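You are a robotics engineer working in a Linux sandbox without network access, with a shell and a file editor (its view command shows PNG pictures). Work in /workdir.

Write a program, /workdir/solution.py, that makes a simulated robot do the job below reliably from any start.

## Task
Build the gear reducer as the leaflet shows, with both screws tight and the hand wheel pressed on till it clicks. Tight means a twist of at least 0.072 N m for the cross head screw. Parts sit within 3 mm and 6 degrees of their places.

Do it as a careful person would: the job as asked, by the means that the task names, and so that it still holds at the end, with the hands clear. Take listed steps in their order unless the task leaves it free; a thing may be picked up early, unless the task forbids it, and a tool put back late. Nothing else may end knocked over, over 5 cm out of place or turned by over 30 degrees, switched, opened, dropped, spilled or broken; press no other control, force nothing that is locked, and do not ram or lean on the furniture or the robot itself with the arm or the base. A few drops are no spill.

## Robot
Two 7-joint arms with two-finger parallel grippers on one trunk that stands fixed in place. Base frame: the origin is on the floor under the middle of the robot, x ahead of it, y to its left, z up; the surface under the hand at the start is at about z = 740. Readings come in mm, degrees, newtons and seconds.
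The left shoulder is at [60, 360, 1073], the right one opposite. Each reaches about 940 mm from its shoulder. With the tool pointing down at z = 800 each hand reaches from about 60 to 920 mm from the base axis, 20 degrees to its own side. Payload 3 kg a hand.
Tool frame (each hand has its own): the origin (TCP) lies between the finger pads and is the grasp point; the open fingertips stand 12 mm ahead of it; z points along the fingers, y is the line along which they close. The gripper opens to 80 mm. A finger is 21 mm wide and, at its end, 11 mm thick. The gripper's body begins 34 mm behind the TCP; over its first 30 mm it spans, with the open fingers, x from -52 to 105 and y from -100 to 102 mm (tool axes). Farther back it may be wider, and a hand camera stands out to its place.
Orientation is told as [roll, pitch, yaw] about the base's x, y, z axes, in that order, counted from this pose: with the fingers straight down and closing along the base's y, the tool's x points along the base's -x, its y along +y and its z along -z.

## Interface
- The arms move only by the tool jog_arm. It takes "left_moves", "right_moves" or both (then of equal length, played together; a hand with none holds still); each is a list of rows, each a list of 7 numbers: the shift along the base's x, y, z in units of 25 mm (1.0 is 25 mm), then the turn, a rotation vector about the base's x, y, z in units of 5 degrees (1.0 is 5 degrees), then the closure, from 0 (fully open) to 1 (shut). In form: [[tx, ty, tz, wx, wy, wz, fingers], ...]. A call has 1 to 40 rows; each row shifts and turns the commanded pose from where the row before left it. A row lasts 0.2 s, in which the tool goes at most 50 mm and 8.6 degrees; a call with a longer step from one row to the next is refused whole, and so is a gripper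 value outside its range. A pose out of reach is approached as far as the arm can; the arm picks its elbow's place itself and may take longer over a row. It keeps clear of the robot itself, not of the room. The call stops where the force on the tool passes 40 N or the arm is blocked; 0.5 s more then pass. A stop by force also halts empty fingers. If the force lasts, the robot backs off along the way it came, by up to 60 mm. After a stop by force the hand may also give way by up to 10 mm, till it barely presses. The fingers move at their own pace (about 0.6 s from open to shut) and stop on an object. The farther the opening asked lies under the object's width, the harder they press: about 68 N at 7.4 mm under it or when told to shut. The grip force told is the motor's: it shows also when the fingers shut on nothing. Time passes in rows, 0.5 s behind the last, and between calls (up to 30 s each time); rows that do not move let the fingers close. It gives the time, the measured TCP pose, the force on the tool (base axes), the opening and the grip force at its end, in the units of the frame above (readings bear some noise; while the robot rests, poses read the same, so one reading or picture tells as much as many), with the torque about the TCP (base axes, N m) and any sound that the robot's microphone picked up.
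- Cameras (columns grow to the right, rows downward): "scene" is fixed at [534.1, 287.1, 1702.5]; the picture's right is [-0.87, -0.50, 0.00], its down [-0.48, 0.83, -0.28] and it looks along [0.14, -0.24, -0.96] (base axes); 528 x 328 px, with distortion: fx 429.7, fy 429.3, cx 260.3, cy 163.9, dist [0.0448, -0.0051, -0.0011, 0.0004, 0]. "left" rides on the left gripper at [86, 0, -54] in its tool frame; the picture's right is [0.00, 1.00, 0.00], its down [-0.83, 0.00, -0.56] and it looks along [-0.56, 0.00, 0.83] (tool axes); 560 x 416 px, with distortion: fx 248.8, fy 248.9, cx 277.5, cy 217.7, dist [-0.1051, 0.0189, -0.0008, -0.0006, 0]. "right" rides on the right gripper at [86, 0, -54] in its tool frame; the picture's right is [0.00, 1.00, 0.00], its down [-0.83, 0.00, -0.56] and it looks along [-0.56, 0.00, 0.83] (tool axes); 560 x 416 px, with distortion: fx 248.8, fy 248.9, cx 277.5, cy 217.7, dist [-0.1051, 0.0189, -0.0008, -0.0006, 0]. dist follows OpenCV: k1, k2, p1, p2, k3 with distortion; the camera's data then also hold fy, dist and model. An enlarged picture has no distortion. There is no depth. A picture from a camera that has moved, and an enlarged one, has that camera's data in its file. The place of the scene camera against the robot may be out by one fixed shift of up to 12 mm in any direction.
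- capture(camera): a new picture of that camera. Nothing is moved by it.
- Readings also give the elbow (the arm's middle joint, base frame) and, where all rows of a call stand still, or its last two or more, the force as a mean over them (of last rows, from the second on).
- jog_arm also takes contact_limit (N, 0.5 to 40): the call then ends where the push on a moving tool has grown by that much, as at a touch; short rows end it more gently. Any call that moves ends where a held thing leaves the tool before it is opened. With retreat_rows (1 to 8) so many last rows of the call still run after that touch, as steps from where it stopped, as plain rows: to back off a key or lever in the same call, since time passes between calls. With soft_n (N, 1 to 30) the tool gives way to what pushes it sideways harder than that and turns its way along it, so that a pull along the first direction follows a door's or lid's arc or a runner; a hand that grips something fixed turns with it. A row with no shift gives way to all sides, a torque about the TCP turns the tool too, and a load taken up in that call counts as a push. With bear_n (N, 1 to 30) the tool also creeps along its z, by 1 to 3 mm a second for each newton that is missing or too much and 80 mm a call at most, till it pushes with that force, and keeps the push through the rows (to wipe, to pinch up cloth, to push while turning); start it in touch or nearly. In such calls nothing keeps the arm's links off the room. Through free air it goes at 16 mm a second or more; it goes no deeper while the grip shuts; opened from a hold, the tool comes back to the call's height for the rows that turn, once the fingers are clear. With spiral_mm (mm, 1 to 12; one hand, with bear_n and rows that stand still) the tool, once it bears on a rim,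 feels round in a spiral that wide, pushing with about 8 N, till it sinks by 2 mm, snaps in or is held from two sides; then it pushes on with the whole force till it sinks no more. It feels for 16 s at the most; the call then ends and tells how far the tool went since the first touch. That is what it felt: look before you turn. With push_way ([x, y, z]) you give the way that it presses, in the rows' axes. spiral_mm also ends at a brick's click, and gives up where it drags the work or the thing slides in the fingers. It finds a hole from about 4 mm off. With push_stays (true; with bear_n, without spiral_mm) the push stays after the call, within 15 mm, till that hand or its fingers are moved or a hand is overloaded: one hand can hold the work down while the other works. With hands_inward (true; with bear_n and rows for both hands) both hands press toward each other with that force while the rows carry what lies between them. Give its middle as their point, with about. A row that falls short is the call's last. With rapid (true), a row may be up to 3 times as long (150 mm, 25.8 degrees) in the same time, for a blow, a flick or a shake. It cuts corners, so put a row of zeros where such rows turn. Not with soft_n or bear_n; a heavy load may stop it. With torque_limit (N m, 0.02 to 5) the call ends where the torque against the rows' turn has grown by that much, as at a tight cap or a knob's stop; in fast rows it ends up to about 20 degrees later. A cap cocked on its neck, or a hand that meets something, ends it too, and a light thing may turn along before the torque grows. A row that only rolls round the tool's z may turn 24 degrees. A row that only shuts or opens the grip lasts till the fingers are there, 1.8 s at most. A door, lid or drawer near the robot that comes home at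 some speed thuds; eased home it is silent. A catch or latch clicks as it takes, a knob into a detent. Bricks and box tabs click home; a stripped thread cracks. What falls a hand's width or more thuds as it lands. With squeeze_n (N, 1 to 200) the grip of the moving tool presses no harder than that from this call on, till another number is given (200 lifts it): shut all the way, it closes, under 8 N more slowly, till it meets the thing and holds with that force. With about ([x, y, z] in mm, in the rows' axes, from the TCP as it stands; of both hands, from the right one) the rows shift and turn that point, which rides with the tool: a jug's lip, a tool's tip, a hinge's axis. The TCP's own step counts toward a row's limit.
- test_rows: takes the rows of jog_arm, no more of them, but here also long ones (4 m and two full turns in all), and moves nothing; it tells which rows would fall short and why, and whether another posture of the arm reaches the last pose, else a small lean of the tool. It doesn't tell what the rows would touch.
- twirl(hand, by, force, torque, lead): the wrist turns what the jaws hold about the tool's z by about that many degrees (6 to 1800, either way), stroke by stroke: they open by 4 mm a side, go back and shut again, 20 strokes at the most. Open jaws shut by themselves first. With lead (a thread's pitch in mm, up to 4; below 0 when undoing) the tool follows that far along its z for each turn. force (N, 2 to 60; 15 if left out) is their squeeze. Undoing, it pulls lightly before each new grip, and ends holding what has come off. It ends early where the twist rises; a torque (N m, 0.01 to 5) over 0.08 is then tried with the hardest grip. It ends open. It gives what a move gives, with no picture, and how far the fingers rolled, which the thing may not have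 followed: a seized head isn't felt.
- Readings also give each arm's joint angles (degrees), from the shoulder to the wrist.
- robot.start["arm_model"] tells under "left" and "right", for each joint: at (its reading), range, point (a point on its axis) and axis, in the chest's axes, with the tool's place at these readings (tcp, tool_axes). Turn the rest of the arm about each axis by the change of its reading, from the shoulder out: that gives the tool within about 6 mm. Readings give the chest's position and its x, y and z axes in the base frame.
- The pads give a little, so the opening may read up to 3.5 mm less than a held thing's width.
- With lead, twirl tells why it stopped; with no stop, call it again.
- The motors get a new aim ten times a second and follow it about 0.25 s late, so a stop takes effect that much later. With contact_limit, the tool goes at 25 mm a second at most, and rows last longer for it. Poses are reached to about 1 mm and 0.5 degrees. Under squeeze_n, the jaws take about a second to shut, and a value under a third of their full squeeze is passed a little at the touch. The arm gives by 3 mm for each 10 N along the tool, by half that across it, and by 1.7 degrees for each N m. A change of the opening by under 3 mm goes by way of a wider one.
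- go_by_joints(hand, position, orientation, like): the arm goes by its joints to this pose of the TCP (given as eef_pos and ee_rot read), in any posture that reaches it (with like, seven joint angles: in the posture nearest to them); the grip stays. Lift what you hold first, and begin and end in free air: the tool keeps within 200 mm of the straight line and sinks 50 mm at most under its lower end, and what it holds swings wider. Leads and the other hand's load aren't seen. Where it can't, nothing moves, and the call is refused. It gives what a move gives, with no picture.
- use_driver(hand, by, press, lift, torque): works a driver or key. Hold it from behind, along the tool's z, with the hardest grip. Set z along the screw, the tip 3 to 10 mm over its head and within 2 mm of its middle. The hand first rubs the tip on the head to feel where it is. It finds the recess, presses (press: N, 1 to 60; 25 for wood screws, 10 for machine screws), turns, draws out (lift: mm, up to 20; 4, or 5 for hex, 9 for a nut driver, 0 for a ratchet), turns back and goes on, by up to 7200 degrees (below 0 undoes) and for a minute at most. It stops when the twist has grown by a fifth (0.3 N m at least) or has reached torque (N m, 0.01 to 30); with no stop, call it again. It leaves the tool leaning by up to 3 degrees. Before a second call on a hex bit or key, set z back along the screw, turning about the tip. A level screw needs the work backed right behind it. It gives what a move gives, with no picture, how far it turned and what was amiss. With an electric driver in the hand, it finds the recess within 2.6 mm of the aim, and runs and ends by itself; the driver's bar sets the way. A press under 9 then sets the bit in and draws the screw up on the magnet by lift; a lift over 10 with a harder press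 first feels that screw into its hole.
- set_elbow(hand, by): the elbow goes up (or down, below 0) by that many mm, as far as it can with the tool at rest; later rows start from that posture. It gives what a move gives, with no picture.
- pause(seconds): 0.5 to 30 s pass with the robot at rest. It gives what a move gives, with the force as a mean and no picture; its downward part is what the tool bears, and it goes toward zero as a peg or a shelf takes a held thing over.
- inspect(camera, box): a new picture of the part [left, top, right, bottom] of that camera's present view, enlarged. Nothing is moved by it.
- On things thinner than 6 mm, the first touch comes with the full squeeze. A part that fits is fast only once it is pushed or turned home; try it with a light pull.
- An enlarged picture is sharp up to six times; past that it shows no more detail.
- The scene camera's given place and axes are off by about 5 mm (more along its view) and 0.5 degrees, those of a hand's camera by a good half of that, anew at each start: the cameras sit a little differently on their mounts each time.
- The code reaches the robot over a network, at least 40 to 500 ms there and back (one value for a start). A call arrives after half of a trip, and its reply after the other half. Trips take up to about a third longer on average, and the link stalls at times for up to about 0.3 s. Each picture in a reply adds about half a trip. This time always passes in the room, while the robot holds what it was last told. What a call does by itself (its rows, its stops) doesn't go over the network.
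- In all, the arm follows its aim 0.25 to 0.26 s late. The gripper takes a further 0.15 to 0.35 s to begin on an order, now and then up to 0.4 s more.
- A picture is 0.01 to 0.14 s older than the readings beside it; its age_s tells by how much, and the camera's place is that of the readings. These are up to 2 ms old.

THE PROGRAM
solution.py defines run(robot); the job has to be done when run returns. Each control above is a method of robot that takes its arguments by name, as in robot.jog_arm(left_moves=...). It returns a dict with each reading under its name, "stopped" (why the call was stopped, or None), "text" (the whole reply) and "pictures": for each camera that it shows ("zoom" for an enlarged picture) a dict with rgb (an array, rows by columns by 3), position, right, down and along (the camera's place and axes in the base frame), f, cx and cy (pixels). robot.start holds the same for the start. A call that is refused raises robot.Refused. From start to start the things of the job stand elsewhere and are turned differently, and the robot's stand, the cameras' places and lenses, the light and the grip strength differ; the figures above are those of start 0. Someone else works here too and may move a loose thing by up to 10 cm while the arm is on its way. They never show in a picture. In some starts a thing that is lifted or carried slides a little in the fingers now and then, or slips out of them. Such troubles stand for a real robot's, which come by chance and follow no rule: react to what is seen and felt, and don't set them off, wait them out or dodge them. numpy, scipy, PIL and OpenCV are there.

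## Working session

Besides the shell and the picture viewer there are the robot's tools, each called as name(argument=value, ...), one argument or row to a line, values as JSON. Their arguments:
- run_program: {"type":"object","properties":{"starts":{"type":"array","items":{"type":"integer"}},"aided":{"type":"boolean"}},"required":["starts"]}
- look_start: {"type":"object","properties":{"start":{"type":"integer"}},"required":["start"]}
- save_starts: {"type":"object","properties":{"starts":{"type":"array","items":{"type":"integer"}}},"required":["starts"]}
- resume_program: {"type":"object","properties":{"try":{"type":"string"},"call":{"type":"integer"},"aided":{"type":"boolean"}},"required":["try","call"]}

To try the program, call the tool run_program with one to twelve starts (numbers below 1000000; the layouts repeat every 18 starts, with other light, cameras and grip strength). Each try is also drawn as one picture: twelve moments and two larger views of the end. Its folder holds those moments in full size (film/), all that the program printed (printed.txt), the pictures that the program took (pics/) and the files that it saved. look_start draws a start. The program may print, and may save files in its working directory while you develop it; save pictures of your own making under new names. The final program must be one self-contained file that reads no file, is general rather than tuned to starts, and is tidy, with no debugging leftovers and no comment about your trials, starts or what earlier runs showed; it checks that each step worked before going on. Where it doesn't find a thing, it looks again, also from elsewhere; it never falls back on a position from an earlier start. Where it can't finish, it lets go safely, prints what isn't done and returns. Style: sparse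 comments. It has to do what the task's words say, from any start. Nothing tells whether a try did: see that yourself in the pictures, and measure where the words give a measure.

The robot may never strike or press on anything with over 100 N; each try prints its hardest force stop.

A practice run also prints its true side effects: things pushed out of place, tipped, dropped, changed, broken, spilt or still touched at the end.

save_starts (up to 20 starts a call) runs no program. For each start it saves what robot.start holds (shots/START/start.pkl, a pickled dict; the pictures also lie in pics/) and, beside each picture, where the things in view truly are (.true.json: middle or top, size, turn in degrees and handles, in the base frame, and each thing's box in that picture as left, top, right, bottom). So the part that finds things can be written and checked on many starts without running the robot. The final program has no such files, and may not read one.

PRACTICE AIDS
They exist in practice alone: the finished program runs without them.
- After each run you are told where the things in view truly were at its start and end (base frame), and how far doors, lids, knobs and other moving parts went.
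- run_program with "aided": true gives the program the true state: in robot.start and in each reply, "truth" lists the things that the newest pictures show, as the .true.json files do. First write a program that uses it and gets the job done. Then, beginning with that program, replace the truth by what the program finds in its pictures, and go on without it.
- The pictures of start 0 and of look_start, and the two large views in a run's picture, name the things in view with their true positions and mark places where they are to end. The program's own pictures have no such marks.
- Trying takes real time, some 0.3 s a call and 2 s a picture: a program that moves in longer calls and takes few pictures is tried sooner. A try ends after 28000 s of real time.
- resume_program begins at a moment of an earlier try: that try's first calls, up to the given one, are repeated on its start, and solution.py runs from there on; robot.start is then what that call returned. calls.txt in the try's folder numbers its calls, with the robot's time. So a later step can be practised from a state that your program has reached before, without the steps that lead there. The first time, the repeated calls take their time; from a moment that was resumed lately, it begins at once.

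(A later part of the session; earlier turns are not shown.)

```bash
cd /workdir; ls; wc -l src/* dev.py exp.py; cat build.sh; cat src/a_geom.py
```

```text
__pycache__
build.sh
dev.py
dv.py
exp.py
he.pkl
lib0.py
pics
runs
sheet.py
shots
solution.py
src
start0
t1.py
t2.py
t3.py
t4.py
t5.py
t6.py
t7.py
t8.py
t9.py
tab.py
  334 src/a_geom.py
  147 src/b_parts.py
  139 src/c_arm.py
  157 src/d_cell.py
   51 dev.py
   44 exp.py
  872 total
#!/bin/bash
cd /workdir; cat src/[a-y]_*.py dev.py ${1:-exp.py} > solution.py; python3 -m py_compile solution.py
import cv2
import numpy as np
from scipy import ndimage
from scipy.optimize import least_squares
from scipy.spatial.transform import Rotation

TABLE = 740.0
UP = np.array([0.0, 0.0, 1.0])
DOWNWARD = np.diag([-1.0, 1.0, -1.0])


# ---------------------------------------------------------------- geometry

def rot(vector):
    return Rotation.from_rotvec(np.asarray(vector, float), degrees=True).as_matrix()


def rotvec(matrix):
    return Rotation.from_matrix(matrix[:3, :3]).as_rotvec(degrees=True)


def frame(place=(0, 0, 0), turn=None):
    pose = np.eye(4)
    pose[:3, 3] = place
    if turn is not None:
        pose[:3, :3] = turn if np.ndim(turn) == 2 else rot([0, 0, turn])
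    return pose


def inv(pose):
    return np.linalg.inv(pose)


def carry(pose, points):
    return np.asarray(points, float) @ pose[:3, :3].T + pose[:3, 3]


def shifted(pose, by):
    return frame(by) @ pose


def nudged(pose, step):
    """The pose shifted by step[:3] and turned about its own origin by step[3:], in the outer axes."""
    return frame(pose[:3, 3] + step[:3], rot(step[3:]) @ pose[:3, :3])


def difference(a, b):
    return np.r_[a[:3, 3] - b[:3, 3], rotvec(a[:3, :3] @ b[:3, :3].T)]


def yaw_of(pose):
    return np.degrees(np.arctan2(pose[1, 0], pose[0, 0]))


def lean_of(pose):
    return np.degrees(np.arccos(np.clip(pose[2, 2], -1, 1)))


def wrap(angle, period=360.0):
    return (angle + period / 2) % period - period / 2


def norm(vector):
    return float(np.linalg.norm(vector))


def polar(radius, degrees):
    angle = np.radians(degrees)
    return np.stack([radius * np.cos(angle), radius * np.sin(angle)], -1)


# ---------------------------------------------------------------- shapes

class Round:
    """A body of revolution; the profile lists (z, radius) from the bottom up."""

    def __init__(self, profile, at=(0, 0), rims=None):
        self.z, self.r = np.array(profile, float).T
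        self.at = np.array(at, float)
        self.rims = range(len(profile)) if rims is None else rims

    def contains(self, points):
        z = points[..., 2]
        away = np.hypot(points[..., 0] - self.at[0], points[..., 1] - self.at[1])
        return away < np.interp(z, self.z, self.r, left=0, right=0)

    def lines(self, eye, pitch, hollow):
        for i in self.rims:
            count = max(16, int(2 * np.pi * self.r[i] / pitch))
            angles = np.arange(count) * 360 / count
            yield (np.c_[self.at + polar(self.r[i], angles), np.full(count, self.z[i])],
                   np.c_[polar(1, angles + 90), np.zeros(count)])
        toward = eye[:2] - self.at
        for i in range(len(self.z) - 1):
            if not hollow and self.r[i] == self.r[i + 1] and norm(toward) > 2 * self.r[i]:
                middle = np.degrees(np.arctan2(toward[1], toward[0]))
                half = np.degrees(np.arccos(self.r[i] / norm(toward)))
                for side in self.at + polar(self.r[i], np.array([middle - half, middle + half])):
                    yield segment([*side, self.z[i]], [*side, self.z[i + 1]], pitch)


class Prism:
    """An upright prism whose outline can be seen whole from its middle."""

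    def __init__(self, outline, low, high, at=(0, 0), levels=None, uprights=True):
        self.at = np.array(at, float)
        self.outline = np.array(outline, float)
        self.low, self.high, self.uprights = low, high, uprights
        self.levels = (low, high) if levels is None else levels
        after = np.roll(self.outline, -1, 0)
        dense = np.concatenate([np.linspace(a, b, 60) for a, b in zip(self.outline, after)])
        self.reach = np.interp(np.linspace(-np.pi, np.pi, 1441), np.arctan2(dense[:, 1], dense[:, 0]),
                               np.hypot(*dense.T), period=2 * np.pi)

    def contains(self, points):
        x, y, z = points[..., 0] - self.at[0], points[..., 1] - self.at[1], points[..., 2]
        reach = self.reach[np.rint(np.arctan2(y, x) * 720 / np.pi + 720).astype(int)]
        return (z > self.low) & (z < self.high) & (np.hypot(x, y) < reach)

    def lines(self, eye, pitch, hollow):
        corners = self.outline + self.at
        for a, b in zip(corners, np.roll(corners, -1, 0)):
            for z in self.levels:
                yield segment([*a, z], [*b, z], pitch)
            if self.uprights:
                yield segment([*a, self.low], [*a, self.high], pitch)


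class Strokes:
    """Free lines that only count as edges."""

    def __init__(self, pairs):
        self.pairs = pairs

    def lines(self, eye, pitch, hollow):
        return [segment(a, b, pitch) for a, b in self.pairs]


def segment(a, b, pitch):
    a, b = np.array(a, float), np.array(b, float)
    count = max(1, int(norm(b - a) / pitch))
    share = (np.arange(count) + 0.5)[:, None] / count
    return a + share * (b - a), np.tile((b - a) / norm(b - a), (count, 1))


def rectangle(length, width):
    return np.array([[1, 1], [-1, 1], [-1, -1], [1, -1]]) * [length / 2, width / 2]


def hexagon(across, turn=0.0):
    return polar(across / np.sqrt(3), np.arange(6) * 60 + turn)


class Shape:
    def __init__(self, bodies, holes=(), marks=(), pitch=1.0):
        self.bodies, self.holes, self.marks, self.pitch = bodies, holes, marks, pitch

    def contains(self, points):
        inside = np.zeros(points.shape[:-1], bool)
        for body in self.bodies:
            inside |= body.contains(points)
        for hole in self.holes:
            inside[inside] = ~hole.contains(points[inside])
        return inside

    def edges(self, eye):
        lines = [line for group in (self.bodies, self.holes, self.marks) for item in group
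                 for line in item.lines(eye, self.pitch, group is self.holes)]
        return [np.concatenate(part) for part in zip(*lines)]


RAY = np.r_[0.5:6:0.5, 6:30:1.0, 30:90:2.0]


def unhidden(points, eye, scene):
    """Which points can be seen from the eye past the (shape, pose) pairs of the scene."""
    way = eye - points
    way /= np.linalg.norm(way, axis=1, keepdims=True)
    seen = np.ones(len(points), bool)
    for shape, pose in scene:
        back = inv(pose)
        rays = carry(back, points[seen])[:, None] + (way[seen] @ back[:3, :3].T)[:, None] * RAY[:, None]
        seen[seen] = ~shape.contains(rays).any(1)
    return seen


# ---------------------------------------------------------------- pictures

class View:
    """A picture without distortion, and the pose of the camera that took it."""

    def __init__(self, picture, pose=None):
        self.f, self.centre = picture["f"], np.array([picture["cx"], picture["cy"]])
        self.rgb = np.ascontiguousarray(picture["rgb"])
        if picture.get("dist") is not None:
            lens = np.array([[self.f, 0, picture["cx"]], [0, picture["fy"], picture["cy"]], [0, 0, 1]])
            self.rgb = cv2.undistort(self.rgb, lens, np.array(picture["dist"], float))
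        if pose is None:
            pose = frame(picture["position"], np.array([picture[k] for k in ("right", "down", "along")]).T)
        self.pose = pose
        self.size = np.array(self.rgb.shape[1::-1])
        self.tone = cv2.GaussianBlur(self.rgb.astype(np.float32) + 25, (0, 0), 0.7)

    @property
    def eye(self):
        return self.pose[:3, 3]

    def project(self, points):
        local = (points - self.eye) @ self.pose[:3, :3]
        return self.centre + self.f * local[..., :2] / np.maximum(local[..., 2:], 1)

    def ground(self, pixels, z):
        flat = (np.asarray(pixels, float) - self.centre) / self.f
        way = np.concatenate([flat, np.ones(flat.shape[:-1] + (1,))], -1) @ self.pose[:3, :3].T
        return self.eye + way * (z - self.eye[2]) / way[..., 2:]

    def shows(self, pixels, margin=3):
        return ((pixels > margin) & (pixels < self.size - 1 - margin)).all(-1)

    def scale(self, point):
        return self.f / ((point - self.eye) @ self.pose[:3, 2])

    def sample(self, pixels, image=None):
        image = self.tone if image is None else image
        flat = pixels.reshape(-1, 2).astype(np.float32)
        rows = np.resize(flat, (len(flat) // 4096 + 1, 4096, 2))
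        values = cv2.remap(image, rows, None, cv2.INTER_LINEAR, borderMode=cv2.BORDER_REPLICATE)
        return values.reshape(-1, *image.shape[2:])[:len(flat)].reshape(pixels.shape[:-1] + image.shape[2:])


def outline(view, shape, pose, scene=()):
    """The shape's edge points that the view shows, and their directions, in the shape's frame."""
    points, ways = shape.edges(carry(inv(pose), view.eye))
    world = carry(pose, points)
    keep = view.shows(view.project(world))
    keep[keep] = unhidden(world[keep], view.eye, [(shape, pose), *scene])
    return points[keep], ways[keep]


def across(view, pose, points, ways):
    pixels = view.project(carry(pose, points))
    along = view.project(carry(pose, points + 0.05 * ways)) - pixels
    along /= np.linalg.norm(along, axis=1, keepdims=True) + 1e-9
    return pixels, np.c_[-along[:, 1], along[:, 0]]


def nearest_edges(view, pixels, normals, reach):
    """Offset along each normal to the likeliest edge in the picture, and that edge's strength."""
    steps = np.arange(-np.ceil(reach) - 1.5, np.ceil(reach) + 2, 0.5)
    line = pixels[:, None] + steps[:, None] * normals[:, None]
    aside = normals[:, None, ::-1] * [1, -1]
    tone = sum(view.sample(line + k * aside) for k in (-1.2, 0, 1.2)) / 3
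    slope = np.linalg.norm((tone[:, 2:] - tone[:, :-2]) / tone.mean(1, keepdims=True), axis=2)
    before, middle, after = slope[:, :-2], slope[:, 1:-1], slope[:, 2:]
    peaks = (middle > before) & (middle >= after)
    best = np.argmax(peaks * np.sqrt(middle) * np.exp(-(steps[2:-2] / reach) ** 2), 1)
    before, middle, after, peaks = (a[np.arange(len(best)), best] for a in (before, middle, after, peaks))
    offset = steps[2:-2][best] + 0.25 * (after - before) / np.maximum(2 * middle - before - after, 1e-6)
    return offset * peaks, middle * peaks


class Fit:
    def __init__(self, pose, support, spread):
        self.pose, self.support, self.spread = pose, support, spread


def fit(views, shape, pose, slack, scene=(), reach=2.0, pivot=(0, 0, 0), expect=None):
    """Fits the shape's edges to the pictures; slack tells how far the pivot may be off (mm, degrees)."""
    back = frame(-np.asarray(pivot, float))
    start, pose = (pose if expect is None else expect) @ frame(pivot), pose @ frame(pivot)
    prior = np.diag(1 / np.square(np.asarray(slack, float)))
    for stage, window in enumerate(np.geomspace(reach, min(reach, 0.3), 8)):
        if stage % 3 == 0:
            seen = [outline(view, shape, pose @ back, scene) for view in views]
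        terms = []
        for view, (points, ways) in zip(views, seen):
            if len(points) < 8:
                continue
            points = points - pivot
            pixels, normals = across(view, pose, points, ways)
            width = max(2.0, window * view.scale(pose[:3, 3]))
            offset, strength = nearest_edges(view, pixels, normals, width)
            slopes = np.stack([((view.project(carry(nudged(pose, step), points)) - pixels) * normals).sum(1)
                               for step in np.eye(6) * 0.01], 1) / 0.01
            terms.append((slopes, offset, strength, np.full(len(offset), width)))
        if not terms:
            return Fit(pose @ back, 0.0, np.asarray(slack, float))
        slopes, offset, strength, width = (np.concatenate(part) for part in zip(*terms))
        step = np.zeros(6)
        for _ in range(4):
            miss = offset - slopes @ step
            weight = np.clip(strength / 0.1, 0, 1) / (1 + (3 * miss / width) ** 2) * 4 / width ** 2
            hessian = slopes.T @ (slopes * weight[:, None]) + prior
            step = np.linalg.solve(hessian, slopes.T @ (weight * offset) - prior @ difference(pose, start))
        pose = nudged(pose, step)
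    support = np.mean((np.abs(miss) < 0.5 * width) & (strength > 0.025))
    return Fit(pose @ back, support, np.sqrt(np.diag(np.linalg.inv(hessian))))


def edge_maps(view, blur):
    """For twelve directions, how clearly an edge runs across that direction at each pixel."""
    tone = np.log(cv2.GaussianBlur(view.tone, (0, 0), blur))
    gx, gy = (cv2.Sobel(tone, cv2.CV_32F, *order) * (np.hypot(blur, 1) / 8) for order in ((1, 0), (0, 1)))
    xx, xy, yy = (gx * gx).sum(2), (gx * gy).sum(2), (gy * gy).sum(2)
    sizes = [np.sqrt(np.maximum(c * c * xx + 2 * c * s * xy + s * s * yy, 0))
             for c, s in polar(1, np.arange(12) * 15).astype(np.float32)]
    return [(sizes[i] - sizes[i - 6]) / (sizes[i] + sizes[i - 6] + 0.04) for i in range(12)]


def search(view, shape, poses, radius, scene=(), grain=0.5, level=True):
    """Slides each pose's outline over the picture, up to radius mm; gives (score, pose), best first."""
    scale = view.scale(poses[0][:3, 3])
    blur = max(0.8, grain * scale)
    stride = max(1, int(blur * 0.8))
    span = int(np.ceil(radius * scale / stride)) * stride
    maps = [np.pad(m, span) for m in edge_maps(view, blur)]
    found = []
    for pose in poses:
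        points, ways = outline(view, shape, pose, scene)
        if len(points) < 8:
            continue
        every = 1 + len(points) // 500
        pixels, normals = across(view, pose, points[::every], ways[::every])
        kinds = np.rint(np.arctan2(normals[:, 1], normals[:, 0]) * 12 / np.pi).astype(int) % 12
        score = sum(maps[k][v:v + 2 * span + 1:stride, u:u + 2 * span + 1:stride]
                    for (u, v), k in zip(np.rint(pixels).astype(int), kinds)) / len(kinds)
        slide = np.array(np.unravel_index(np.argmax(score), score.shape))[::-1] * stride - span
        middle = carry(pose, points.mean(0))
        if level:
            shift = view.ground(view.project(middle) + slide, middle[2]) - middle
        else:
            shift = view.pose[:3, :2] @ slide / view.scale(middle)
        found.append((float(score.max()), shifted(pose, shift)))
    return sorted(found, key=lambda entry: -entry[0]) or [(0.0, poses[0])]
```

```bash
cd /workdir; cat src/b_parts.py src/c_arm.py
```

```text
# ---------------------------------------------------------------- the kit

PLATE, POST_TOP, FLANGE_TOP = 13.6, 59.0, 21.3
AXLES = (-46.3, -6.0, 34.3)
POSTS = (-80.0, 80.0)
HOLDER_SLOTS = (-86.0, -43.0, 0.0, 43.0, 86.0)


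def teeth(count, phase):
    """Outline of an involute gear of module 2."""
    radii = np.array([count - 2.5, count - 0.7, count + 0.7, count + 2.0])
    roll = np.arccos(np.minimum(1, count * np.cos(np.radians(20)) / radii))
    half = np.degrees((np.pi / 2 - 0.05) / count + 0.0149 - np.tan(roll) + roll)
    return np.concatenate([polar(np.r_[radii, radii[::-1]], np.r_[-half, half[::-1]] + (k + phase) * 360 / count)
                           for k in range(count)])


def bore(radius, chamfer, low, high, at=(0, 0)):
    return Round([(low, radius + chamfer), (low + chamfer, radius), (high - chamfer, radius),
                  (high, radius + chamfer)], at)


def flat(outline, z, at=(0, 0)):
    return Prism(outline, z, z, at, levels=[z], uprights=False)


def gear_shape(wheels, height):
    bodies = [Prism(teeth(count, phase), low, high, uprights=False) for count, phase, low, high in wheels]
    bodies.append(Round([(bodies[-1].high, 9.5), (height - 0.4, 9.5), (height, 9.1)], rims=[0, 2]))
    return Shape(bodies, [Prism(hexagon(10.8, 30), 0, height, uprights=False)], pitch=0.8)


def shaft_shape(length):
    return Shape([Round([(0, 3), (1, 4), (12, 4)], rims=[0, 1]), Prism(hexagon(10, 30), 12, 49),
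                  Round([(49, 4), (length - 1, 4), (length, 3)], rims=[1, 2])], pitch=0.6)


class Kind:
    """A sort of part: it stands on its origin, and the pads take it at grip_z, that far ahead of the TCP."""

    def __init__(self, name, shape, width=0.0, grip_z=0.0, ahead=0.0, period=0.0, flats=None):
        self.name, self.shape, self.width, self.period = name, shape, width, period
        self.grip, self.ahead, self.flats = np.array([0.0, 0.0, grip_z]), ahead, flats
        points = np.concatenate([shape.edges(np.array(eye))[0] for eye in ([900, 0, 0], [0, 900, 0])])
        self.cloud = points[np.unique(np.rint(points / 2.5), axis=0, return_index=True)[1]]
        self.height, self.radius = points[:, 2].max(), np.hypot(*points[:, :2].T).max()
        self.middle = np.array([0.0, 0.0, self.height / 2])
        self.size = np.hypot(2 * self.radius, self.height)


BASE = Kind("base", Shape(
    [Prism(rectangle(192, 60), 0, PLATE, levels=[PLATE], uprights=False),
     *[Round([(PLATE, 7), (POST_TOP - 0.4, 7), (POST_TOP, 6.6)], (x, 0), rims=[2]) for x in POSTS]],
    [*[bore(6.95, 0.8, -1, PLATE, (x, 0)) for x in AXLES], *[bore(2.4, 0.6, 45, POST_TOP, (x, 0)) for x in POSTS]],
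    [flat(rectangle(30.6, 7.5), PLATE, (AXLES[0], -22.7))], pitch=1.5), period=360)
HOLDER = Kind("holder", Shape([Prism(rectangle(210, 50), 0, 16)], pitch=2.0), period=360)
REST = Kind("bridge rest", Shape([Prism(rectangle(134, 40), 0, 14)], pitch=2.0), period=180)
BUSH = Kind("bush", Shape(
    [Round([(0, 6.3), (0.6, 6.9), (9, 6.9), (9, 9.6), (9.4, 10), (16.3, 10), (16.7, 9.6)], rims=[0, 1, 4, 5, 6])],
    [bore(4.25, 0.8, 0, 16.7)], pitch=0.5), 20, 13.0, 9.0)
INPUT_SHAFT = Kind("input shaft", shaft_shape(78), 10, 44.0, 4.0, 60, range(30, 360, 60))
SHORT_SHAFT = Kind("short shaft", shaft_shape(60), 10, 42.0, 3.0, 60, range(30, 360, 60))
SPACER = Kind("spacer", Shape(
    [Round([(0, 9.1), (0.4, 9.5), (13.1, 9.5), (13.5, 9.1)])], [bore(6.2, 0.8, 0, 13.5)], pitch=0.5), 19, 9.0, 7.0)
DOUBLE_GEAR = Kind("double gear", gear_shape([(26, 0.5, 0, 10), (14, 0, 10, 24)], 35), 19, 30.5, 7.5, 180)
PINION = Kind("pinion", gear_shape([(14, 0, 0, 10)], 35), 19, 29.5, 6.0, 180)
OUTPUT_GEAR = Kind("output gear", gear_shape([(26, 0.5, 0, 10)], 21.75), 19, 17.0, 7.0, 180)
BRIDGE = Kind("bridge", Shape(
    [Prism(rectangle(179.5, 25.6), 0, 8)],
    [*[bore(4.3, 1.2, 0, 8, (x, 0)) for x in AXLES], *[bore(2.75, 1.2, 0, 8, (x, 0)) for x in POSTS]],
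    [flat(rectangle(31, 5.5), 8, (AXLES[0], -9.8))]), 26, 4.0, 6.0, 360, (0, 180))
SCREW = Kind("screw", Shape(
    [Round([(0, 2), (0.5, 2.5), (12, 2.5), (12, 4.5), (15.15, 4.5), (16, 3.65)], rims=[0, 3, 4, 5])],
    [Round([(13, 0.1), (16, 2.9)], rims=[1])], pitch=0.3), 9, 14.0, 9.5)
WHEEL = Kind("hand wheel", Shape(
    [Round([(0, 14.8), (16.2, 14.8), (18, 13.1)])], [bore(4, 0.8, 0, 14)], pitch=0.6), 30, 10.0, 5.0)


class Part:
    """One thing on the table. Once it is built in, its pose is counted from the part it rides on."""

    def __init__(self, kind, pose=None):
        self.kind, self.local, self.host = kind, pose, None

    @property
    def pose(self):
        return self.local if self.host is None else self.host.pose @ self.local

    @pose.setter
    def pose(self, pose):
        self.local = pose if self.host is None else inv(self.host.pose) @ pose

    @property
    def middle(self):
        return carry(self.pose, self.kind.middle)


# ---------------------------------------------------------------- the hand

MOUNT = frame([86, 0, -54], np.array([[0, 1, 0], [-0.827, 0, -0.5622], [-0.5622, 0, 0.827]]).T)


def finger_edges(opening):
    """The edges of fingers and palm that the hand's own camera sees, in the tool frame."""
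    strokes = [((8.6, 9.4, -4.9), (8.6, 9.4, 8.7)), ((8.6, 14.3, -4.9), (8.6, 14.3, 8.7)),
               ((8.6, 1, 9.66), (8.6, 13.3, 9.66)), ((-9.3, 1, -5.2), (-9.3, 6.5, -5.2)),
               ((7.6, 8, -5.9), (-8.3, 8, -5.9)), ((10.15, 17.4, -10.35), (10.15, 25.2, -22.35)),
               ((-10.35, 11, -10.35), (-10.35, 17.3, -22.35))]
    both = [(np.array(pair) + [0, opening / 2, 0]) * [1, side, 1] for pair in strokes for side in (-1, 1)]
    return Shape([], marks=[Strokes([*both, ((16.65, -45, -35.1), (16.65, 45, -35.1))])], pitch=0.7)


def hand_boxes(opening):
    """Rows of (low, high) corners in the tool frame: the two fingers first, then the rest of the hand."""
    finger = np.array([[[-10.5, 0, -6], [10.5, 14.5, 8.5]], [[-6.5, 0, 8.5], [6.5, 14.5, 12]],
                       [[-10.5, 8, -15], [10.5, 21, -6]], [[-10.5, 12, -35], [10.5, 27, -15]]]) + [0, opening / 2, 0]
    rest = [[[-18, -102, -70], [18, 102, -34]], [[-32, -104, -110], [32, 104, -70]],
            [[-53, -22, -90], [-20, 22, -44]], [[76, -16, -90], [116, 16, -46]]]
    return np.concatenate([finger, np.sort(finger * [1, -1, 1], axis=1), rest])


class Hand:
    """The hand as something that hides things from a camera."""

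    def __init__(self, opening):
        self.boxes = hand_boxes(opening)[:9]

    def contains(self, points):
        return np.any([((points > low) & (points < high)).all(-1) for low, high in self.boxes], 0)


CORNERS = np.array([[i, j, k] for i in (0, 1) for j in (0, 1) for k in (0, 1)])


def clearance(tool, boxes, cloud):
    """The least distance from the boxes of a hand at that pose to the points."""
    local = carry(inv(tool), cloud)
    local = local[(np.abs(local) < 130).all(1)][:, None]
    outside = np.maximum(boxes[:, 0] - local, local - boxes[:, 1])
    gaps = np.linalg.norm(np.maximum(outside, 0), axis=2) + np.minimum(outside.max(2), 0)
    return gaps.min(initial=50.0)


def lowest(tool, boxes):
    return carry(tool, boxes[:, CORNERS, [0, 1, 2]].reshape(-1, 3))[:, 2].min()


class Trouble(Exception):
    """A step did not go as it should."""


def tool_turn(yaw, pitch=0.0, roll=0.0):
    return Rotation.from_euler("xyz", [roll, pitch, yaw], degrees=True).as_matrix() @ DOWNWARD


def split_turn(pose):
    """A tool's orientation as a heading, and a lean (rotation vector) that follows it."""
    lean = np.cross(-UP, pose[:3, 2])
    lean *= np.degrees(np.arctan2(norm(lean), -pose[2, 2])) / max(norm(lean), 1e-9)
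    return yaw_of(rot(-lean) @ pose[:3, :3] @ DOWNWARD), lean


class Arm:
    def __init__(self, robot, name):
        self.robot, self.name, self.side = robot, name, 1 if name == "left" else -1
        self.shoulder = np.array([60.0, 360.0 * self.side, 1073.0])
        self.reply = robot.start
        self.pose, self.samples = self.measured(), 1
        self.closure = 0.0
        self.mount = MOUNT
        self.heard = ""

    def reading(self, what):
        return np.array(self.reply[f"{self.name}_{what}"], float)

    def measured(self):
        roll, pitch, yaw = self.reading("ee_rot")
        return frame(self.reading("eef_pos"), tool_turn(yaw, pitch, roll))

    @property
    def opening(self):
        return float(self.reading("opening"))

    def bearing(self, pose):
        return np.degrees(np.arctan2(*(pose[:3, 3] - self.shoulder)[1::-1]))

    def twist(self, pose):
        """About what the last joint would read at that pose."""
        return wrap(self.side * (split_turn(pose)[0] - self.bearing(pose)) + 45) - 45

    def spare_reach(self, pose):
        axis = pose[:3, 2]
        wrist = pose[:3, 3] - 207 * axis - self.shoulder
        along = wrist @ axis
        return 719 - np.hypot(norm(wrist - along * axis) - 88, along)

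    def reaches(self, pose, spare=5.0):
        return self.spare_reach(pose) > spare and -195 < self.twist(pose) < 100

    def take_reply(self, reply, goal=None):
        """Readings are noisy, so the told pose is kept and drawn slowly toward them while they agree."""
        self.reply = reply
        self.heard += str(reply.get("sound", ""))
        measured = self.measured()
        if goal is not None and not reply["stopped"]:
            off = difference(measured, goal)
            load = norm(self.reading("force"))
            if norm(off[:3]) < 4 + 0.35 * load and norm(off[3:]) < 1.5 + 0.1 * load:
                if load < 2 and norm(difference(goal, self.pose)) > 3:
                    self.samples = min(self.samples + 1, 8)
                    goal = nudged(goal, off / self.samples)
                self.pose = goal
                return True
        self.pose, self.samples = measured, 1
        return False

    def follow(self, poses, **options):
        """Runs through the poses, one a row; tells whether the last was reached."""
        for first in range(0, len(poses), 40):
            chain = [self.pose, *poses[first:first + 40]]
            rows = [[*map(float, difference(b, a) / [25, 25, 25, 5, 5, 5]), float(self.closure)]
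                    for a, b in zip(chain, chain[1:])]
            if not self.take_reply(self.robot.jog_arm(**{f"{self.name}_moves": rows}, **options), chain[-1]):
                return False
        return True

    def line(self, start, goal, pace=35.0, ease=True):
        """Poses along a straight line; the wrist turns the way that its range allows."""
        (yaw_a, lean_a), (_, lean_b) = split_turn(start), split_turn(goal)
        swing = self.side * (self.twist(goal) - self.twist(start)) + self.bearing(goal) - self.bearing(start)
        shift = goal[:3, 3] - start[:3, 3]
        rows = max(norm(shift) / pace, (abs(swing) + norm(lean_b - lean_a)) / min(7.5, pace / 2))
        speed = np.ones(max(1, int(np.ceil(rows))))
        if ease and rows > 0.6:
            speed = np.r_[0.4, speed, 0.4]
        return [frame(start[:3, 3] + s * shift, rot(lean_a + s * (lean_b - lean_a)) @ tool_turn(yaw_a + s * swing))
                for s in np.cumsum(speed) / speed.sum()]

    def move(self, *goals, pace=35.0, **options):
        poses = [self.pose]
        for goal in goals:
            poses += self.line(poses[-1], goal, pace, ease="contact_limit" not in options)
        return self.follow(poses[1:], **options)

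    def go(self, *goals, pace=35.0):
        if not self.move(*goals, pace=pace):
            raise Trouble(f"the {self.name} hand did not get where it was sent")

    def rest(self, rows=3):
        self.follow([self.pose] * rows)
        return self.reading("force")

    def open_to(self, width):
        self.closure = float(np.clip(1 - width / 80, 0, 1))
        self.follow([self.pose] * 3)

    def shut(self, force):
        self.closure = 1.0
        self.follow([self.pose] * 6, squeeze_n=force)

    def look(self, point=None, size=None, pose=None):
        """A picture of this hand's camera; enlarged so that size mm round the point fill it."""
        camera = (self.pose if pose is None else pose) @ self.mount
        if point is None:
            return View(self.robot.capture(camera=self.name)["pictures"][self.name], camera)
        lens = self.robot.start["pictures"][self.name]
        x, y, depth = carry(inv(camera), point)
        squared = (x * x + y * y) / depth ** 2
        scale = lens["f"] / depth * (1 + lens["dist"][0] * squared + lens["dist"][1] * squared ** 2)
        full = np.array(lens["rgb"].shape[1::-1])
        half = np.clip(size * scale / full[1], 1 / 6.5, 1) * full / 2
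        middle = np.clip([lens["cx"] + scale * x, lens["cy"] + scale * y], half, full - half)
        box = [int(v) for v in np.rint(np.r_[middle - half, middle + half])]
        return View(self.robot.inspect(camera=self.name, box=box)["pictures"]["zoom"], camera)

    def calibrate(self):
        """Finds how the camera sits on the hand from a picture of the fingers."""
        view = self.look([0, 0, -8], 75, np.eye(4))
        edges = finger_edges(self.opening)
        guesses = [frame(self.mount[:3, 2] * depth) for depth in range(-18, 19, 3)]
        found = fit([view], edges, search(view, edges, guesses, 8, level=False)[0][1], [5, 5, 5, 0.4, 0.4, 0.4])
        if found.support > 0.75:
            self.mount = inv(found.pose) @ self.mount
        return found.support > 0.75
```

```bash
cd /workdir; cat src/d_cell.py dev.py exp.py
```

```text
# ---------------------------------------------------------------- the work place

def raised(pose, height):
    return shifted(pose, height * UP)


def held_box(kind, hold):
    points = carry(inv(hold), kind.cloud)
    return np.array([[points.min(0), points.max(0)]])


class Cell:
    """What is known of the table, and how the hands get about on it."""

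    def __init__(self, robot):
        self.robot = robot
        self.arms = [Arm(robot, "left"), Arm(robot, "right")]
        self.parts = []
        self.table = TABLE
        self.base = None

    def every(self, kind):
        return [part for part in self.parts if part.kind is kind]

    def others(self, point, radius, without=()):
        return [part for part in self.parts if part not in without and part.local is not None
                and norm((part.middle - point)[:2]) < radius + part.kind.radius]

    def cloud(self, point, radius, without=()):
        clouds = [carry(part.pose, part.kind.cloud) for part in self.others(point, radius, without)]
        cloud = np.concatenate([np.zeros((0, 3)), *clouds])
        return cloud[np.hypot(*(cloud - point)[:, :2].T) < radius]

    def scene(self, arm, point, without=()):
        near = [(part.kind.shape, part.pose) for part in self.others(point, 60, without)]
        return [(Hand(arm.opening), arm.pose), *near]

    def park(self, arm):
        goal = frame([430, 450 * arm.side, 960], tool_turn(0))
        if norm(difference(goal, arm.pose)[:3]) > 20:
            self.fly(arm, goal)

    def travel(self, arm, goal, load=None, without=()):
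        self.park(self.arms[self.arms[0] is arm])
        self.fly(arm, goal, load, without)

    def fly(self, arm, goal, load=None, without=()):
        """Up, across at the lowest height that clears everything, and down."""
        boxes = hand_boxes(max(arm.opening, 80 * (1 - arm.closure)))
        boxes = boxes if load is None else np.concatenate([boxes, load])
        start = arm.pose
        cloud = self.cloud((start[:3, 3] + goal[:3, 3]) / 2, norm(difference(goal, start)[:2]) / 2 + 130, without)
        far = norm(difference(goal, start)[:2]) > 25 or norm(difference(goal, start)[3:]) > 20
        for height in min(start[2, 3], goal[2, 3]) + np.arange(0, 200, 12):
            ends = [raised(pose, max(0, height - pose[2, 3])) for pose in (start, goal)]
            path = arm.line(*ends, pace=12, ease=False)
            if all(clearance(pose, boxes, cloud) > 12 and lowest(pose, boxes) > self.table + 42 * far for pose in path):
                break
        stops = [start, *ends, goal]
        arm.go(*[b for a, b in zip(stops, stops[1:]) if norm(difference(a, b)) > 0.01])

    def pose_cost(self, arm, tool, opening, cloud, target):
        """How awkward a pose of the hand is: for reach, for room round the hand and for the camera's view."""
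        if not (arm.reaches(tool) and arm.reaches(raised(tool, 70))):
            return np.inf
        boxes = hand_boxes(opening)
        gap = clearance(tool, boxes, cloud)
        if gap < 1.5 or lowest(tool, boxes) < self.table + 0.9:
            return np.inf
        eye = carry(raised(tool, 20), MOUNT[:3, 3])
        way = (eye - target) / norm(eye - target)
        along = (cloud - target) @ way
        sight = np.linalg.norm(cloud - target - along[:, None] * way, axis=1)[along > 14].min(initial=15.0)
        return (20 / min(gap, 15) + (15 - sight) / 4 + max(0, 20 - arm.spare_reach(tool)) / 5
                + max(0, abs(arm.twist(tool) + 45) - 100) / 30)

    def holds(self, part):
        """Ways to hold the part, as (tool pose in the part's frame, how far the tool leans from its axis)."""
        kind = part.kind
        for pitch in (0, 8, -8, 16, -16, 24, 32, 40):
            for spin in kind.flats or range(0, 360, 10):
                turn = tool_turn(spin, pitch)
                yield frame(kind.grip - kind.ahead * turn[:, 2], turn), spin, pitch

    def plan(self, part, seat, turns, arms=None):
        """The best (arm, hold, turn about the seat's axis) for taking the part to the seat."""
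        kind = part.kind
        here, there = (self.cloud(pose[:3, 3], 130, [part]) for pose in (part.pose, seat))
        best, fits = (np.inf,), {}
        for arm in arms or self.arms:
            known = {}
            for hold, spin, pitch in self.holds(part):
                if pitch not in fits:
                    fits[pitch] = clearance(hold, hand_boxes(kind.width + 3), kind.cloud) > 0.5
                if not fits[pitch]:
                    continue
                tool = part.pose @ hold
                cost = abs(pitch) / 3 + abs(arm.twist(tool) - arm.twist(arm.pose)) / 200
                if cost < best[0]:
                    cost += self.pose_cost(arm, tool, kind.width + 14, here, part.middle)
                for turn in turns if cost < best[0] else ():
                    key = (round(spin + turn) % 360, pitch)
                    goal = seat @ frame(turn=turn) @ hold
                    if key not in known:
                        known[key] = self.pose_cost(arm, goal, kind.width + 6, there, carry(seat, kind.middle))
                    total = cost + known[key] + abs(arm.twist(goal) - arm.twist(tool)) / 200
                    if total < best[0]:
                        best = (total, arm, hold, turn)
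        if len(best) == 1:
            raise Trouble(f"there is no way to take the {kind.name} to its place")
        return best[1:]

    def locate(self, arm, part, radius=10.0, view=None, turns=None):
        """Looks at a part that stands about where it is believed to, and corrects its pose."""
        kind = part.kind
        view = view or arm.look(part.middle, min(kind.size, 150) + radius)
        scene = self.scene(arm, part.middle, [part])
        if turns is None:
            turns = [0] if kind.period in (0, 360) else np.arange(0, kind.period, 3.0 if kind.period > 60 else 6.0)
        score, pose = search(view, kind.shape, [part.pose @ frame(turn=turn) for turn in turns], radius, scene)[0]
        found = fit([view], kind.shape, pose, [5, 5, 0.3, 0.2, 0.2, 4], scene, 1.5, kind.middle)
        note("locate", kind.name, score, found.support, difference(found.pose, part.pose), view=view, items=[(kind.shape, found.pose)], scene=scene)
        if found.support > 0.5:
            part.pose = found.pose
        return found.support > 0.5

    def in_hand(self, arm, part, hold):
        """Looks how the part sits in the fingers; gives the hold as it truly is, or None."""
        kind = part.kind
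        pose = inv(hold)
        view = arm.look(carry(pose, kind.middle), min(kind.size, 110) + 8, np.eye(4))
        scene = [(Hand(arm.opening), np.eye(4))]
        score, guess = search(view, kind.shape, [pose], 6, scene, level=False)[0]
        found = fit([view], kind.shape, guess, [1.5, 0.3, 1.5, 1, 3, 3], scene, 1.5, kind.grip, expect=pose)
        note("in hand", kind.name, score, found.support, difference(found.pose @ frame(kind.grip), pose @ frame(kind.grip)), found.spread, view=view, items=[(kind.shape, found.pose)], scene=scene)
        return inv(found.pose) if found.support > 0.5 else None

    def pick(self, part, seat, turns):
        kind = part.kind
        arm, hold, turn = self.plan(part, seat, turns)
        arm.closure = 1 - (kind.width + 14) / 80
        self.travel(arm, raised(part.pose @ hold, 45))
        if not self.locate(arm, part):
            raise Trouble(f"the {kind.name} is not where it was")
        arm, hold, turn = self.plan(part, seat, turns, [arm])
        tool = part.pose @ hold
        note("pick", kind.name, arm.name, turn, split_turn(tool), arm.spare_reach(tool))
        self.travel(arm, raised(tool, 45))
        arm.go(raised(tool, 16), pace=20)
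        if not arm.move(tool, pace=5, contact_limit=6):
            raise Trouble(f"the hand met something on its way to the {kind.name}")
        arm.shut(40)
        note("gripped", arm.opening, arm.reading("grasp_force"), arm.reading("force"))
        arm.go(raised(arm.pose, 22), pace=10)
        return arm, hold, turn


# ---- dev hooks
import pickle, time, os
np.set_printoptions(precision=2, suppress=True, linewidth=200)
NOTES = []
CLOCK = [0.0]
def note(*args, view=None, items=(), scene=()):
    txt = " ".join(f"{a:.2f}" if isinstance(a, (float, np.floating)) else str(a) for a in args)
    tag = ""
    if view is not None:
        tag = f"n{len(NOTES):03d}"
        NOTES.append(dict(txt=txt, rgb=view.rgb, f=view.f, centre=view.centre, pose=view.pose, poses=[p for _, p in items]))
        im = view.rgb.copy()
        for shape, pose in items:
            p, _ = outline(view, shape, pose, scene)
            for u, v in view.project(carry(pose, p)):
                cv2.circle(im, (int(round(u * 16)), int(round(v * 16))), 9, (255, 0, 255), -1, cv2.LINE_AA, 4)
        cv2.putText(im, txt[:60], (3, 405), 0, 0.45, (255, 255, 0), 1)
        cv2.imwrite(f"{tag}.jpg", im[:, :, ::-1])
    print(f"[{CLOCK[0]:.0f}s #{CALLS[0]}] {tag} {txt}")
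CALLS = [0]
TRUTH = {}
class Spy:
    def __init__(self, robot):
        self._r = robot; self.start = robot.start; self.Refused = robot.Refused
    def __getattr__(self, name):
        f = getattr(self._r, name)
        def call(**k):
            r = f(**k); CALLS[0] += 1
            CLOCK[0] = r.get("time", CLOCK[0])
            if "truth" in r: TRUTH["now"] = r["truth"]
            if name not in ("inspect", "capture"):
                extra = [l for l in r["text"].split("\n") if not l.startswith(("time", "left_", "right_", "chest", "left joints", "right joints"))]
                if extra: print(f"   <{name} #{CALLS[0]}>", " | ".join(extra)[:400])
            return r
        return call
def truth(name):
    return [(t["centre"], t["yaw"], t["tilt"]) for t in TRUTH.get("now", []) if t["name"] == name]
def dump():
    pickle.dump(NOTES, open("notes.pkl", "wb"))
NAMES = {"reducer base": BASE, "flanged bush": BUSH, "input shaft": INPUT_SHAFT, "short shaft": SHORT_SHAFT, "pinion gear": PINION,
         "double gear": DOUBLE_GEAR, "gear spacer": SPACER, "output gear": OUTPUT_GEAR, "bearing bridge": BRIDGE, "hand wheel": WHEEL}
def from_truth(cell):
    for t in cell.robot.start["truth"]:
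        if t["name"] in NAMES:
            cell.parts.append(Part(NAMES[t["name"]], frame([*t["centre"][:2], t["foot_top_z"][0]], t["yaw"])))
    cell.base = cell.every(BASE)[0]
    h = cell.every(INPUT_SHAFT)[0].pose @ frame([86, 0, -4])
    cell.parts += [Part(HOLDER, h), Part(REST, cell.every(BRIDGE)[0].pose @ frame([0, 0, -14]))]
    cell.parts += [Part(SCREW, h @ frame([x, 0, 9])) for x in (43, 86)]

def lower(arm, goal, pace=2.0, limit=4):
    ok = arm.move(goal, pace=pace, contact_limit=limit)
    f = arm.rest()
    note("lower", ok, "off", difference(arm.measured(), goal), "force", f, arm.reading("torque"))
    return ok

def put(cell, part, local, turns, entry, short=0.0):
    base = cell.base
    arm, hold, turn = cell.pick(part, base.pose @ local, turns)
    local = local @ frame(turn=turn)
    part.local = None
    cell.travel(arm, raised(base.pose @ local @ hold, entry + 12), held_box(part.kind, hold))
    hold = cell.in_hand(arm, part, hold)
    target = (base.pose @ local)[:3, 3]
    view = arm.look(target + 10 * UP, 100)
    scene = [(Hand(arm.opening), arm.pose), (part.kind.shape, arm.pose @ inv(hold)), *[(p.kind.shape, p.pose) for p in cell.parts if p.host]]
    s, pose = search(view, BASE.shape, [base.pose], 6, scene)[0]
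    f = fit([view], BASE.shape, pose, [3, 3, 1, 0.3, 0.3, 1], scene, 1.5)
    note("base", s, f.support, difference(f.pose, base.pose), f.spread, view=view, items=[(BASE.shape, f.pose)], scene=scene)
    base.pose = f.pose
    goal = base.pose @ local @ hold
    arm.go(raised(goal, entry + 2), pace=8)
    lower(arm, raised(goal, short))
    arm.open_to(part.kind.width + 6)
    arm.go(raised(arm.pose, 45), pace=15)
    part.host, part.local = base, local
    cell.locate(arm, part, 4)
    note("seat", difference(part.local, local))

def run(robot):
    cell = Cell(Spy(robot)); from_truth(cell)
    try:
        for arm in cell.arms:
            arm.open_to(48); note("calib", arm.calibrate(), difference(arm.mount, MOUNT))
        arm = cell.arms[0]
        cell.travel(arm, frame(cell.base.middle + [-40, 0, 120], tool_turn(0)))
        cell.locate(arm, cell.base)
        for x, part in zip(AXLES, cell.every(BUSH)):
            put(cell, part, frame([x, 0, PLATE - 9]), range(0, 360, 10), 9)
        for x, part in zip(AXLES[::-1], cell.every(SHORT_SHAFT) + cell.every(INPUT_SHAFT)):
            put(cell, part, frame([x, 0, FLANGE_TOP - 12]), range(0, 360, 10), 12)
    finally:
        dump()
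```

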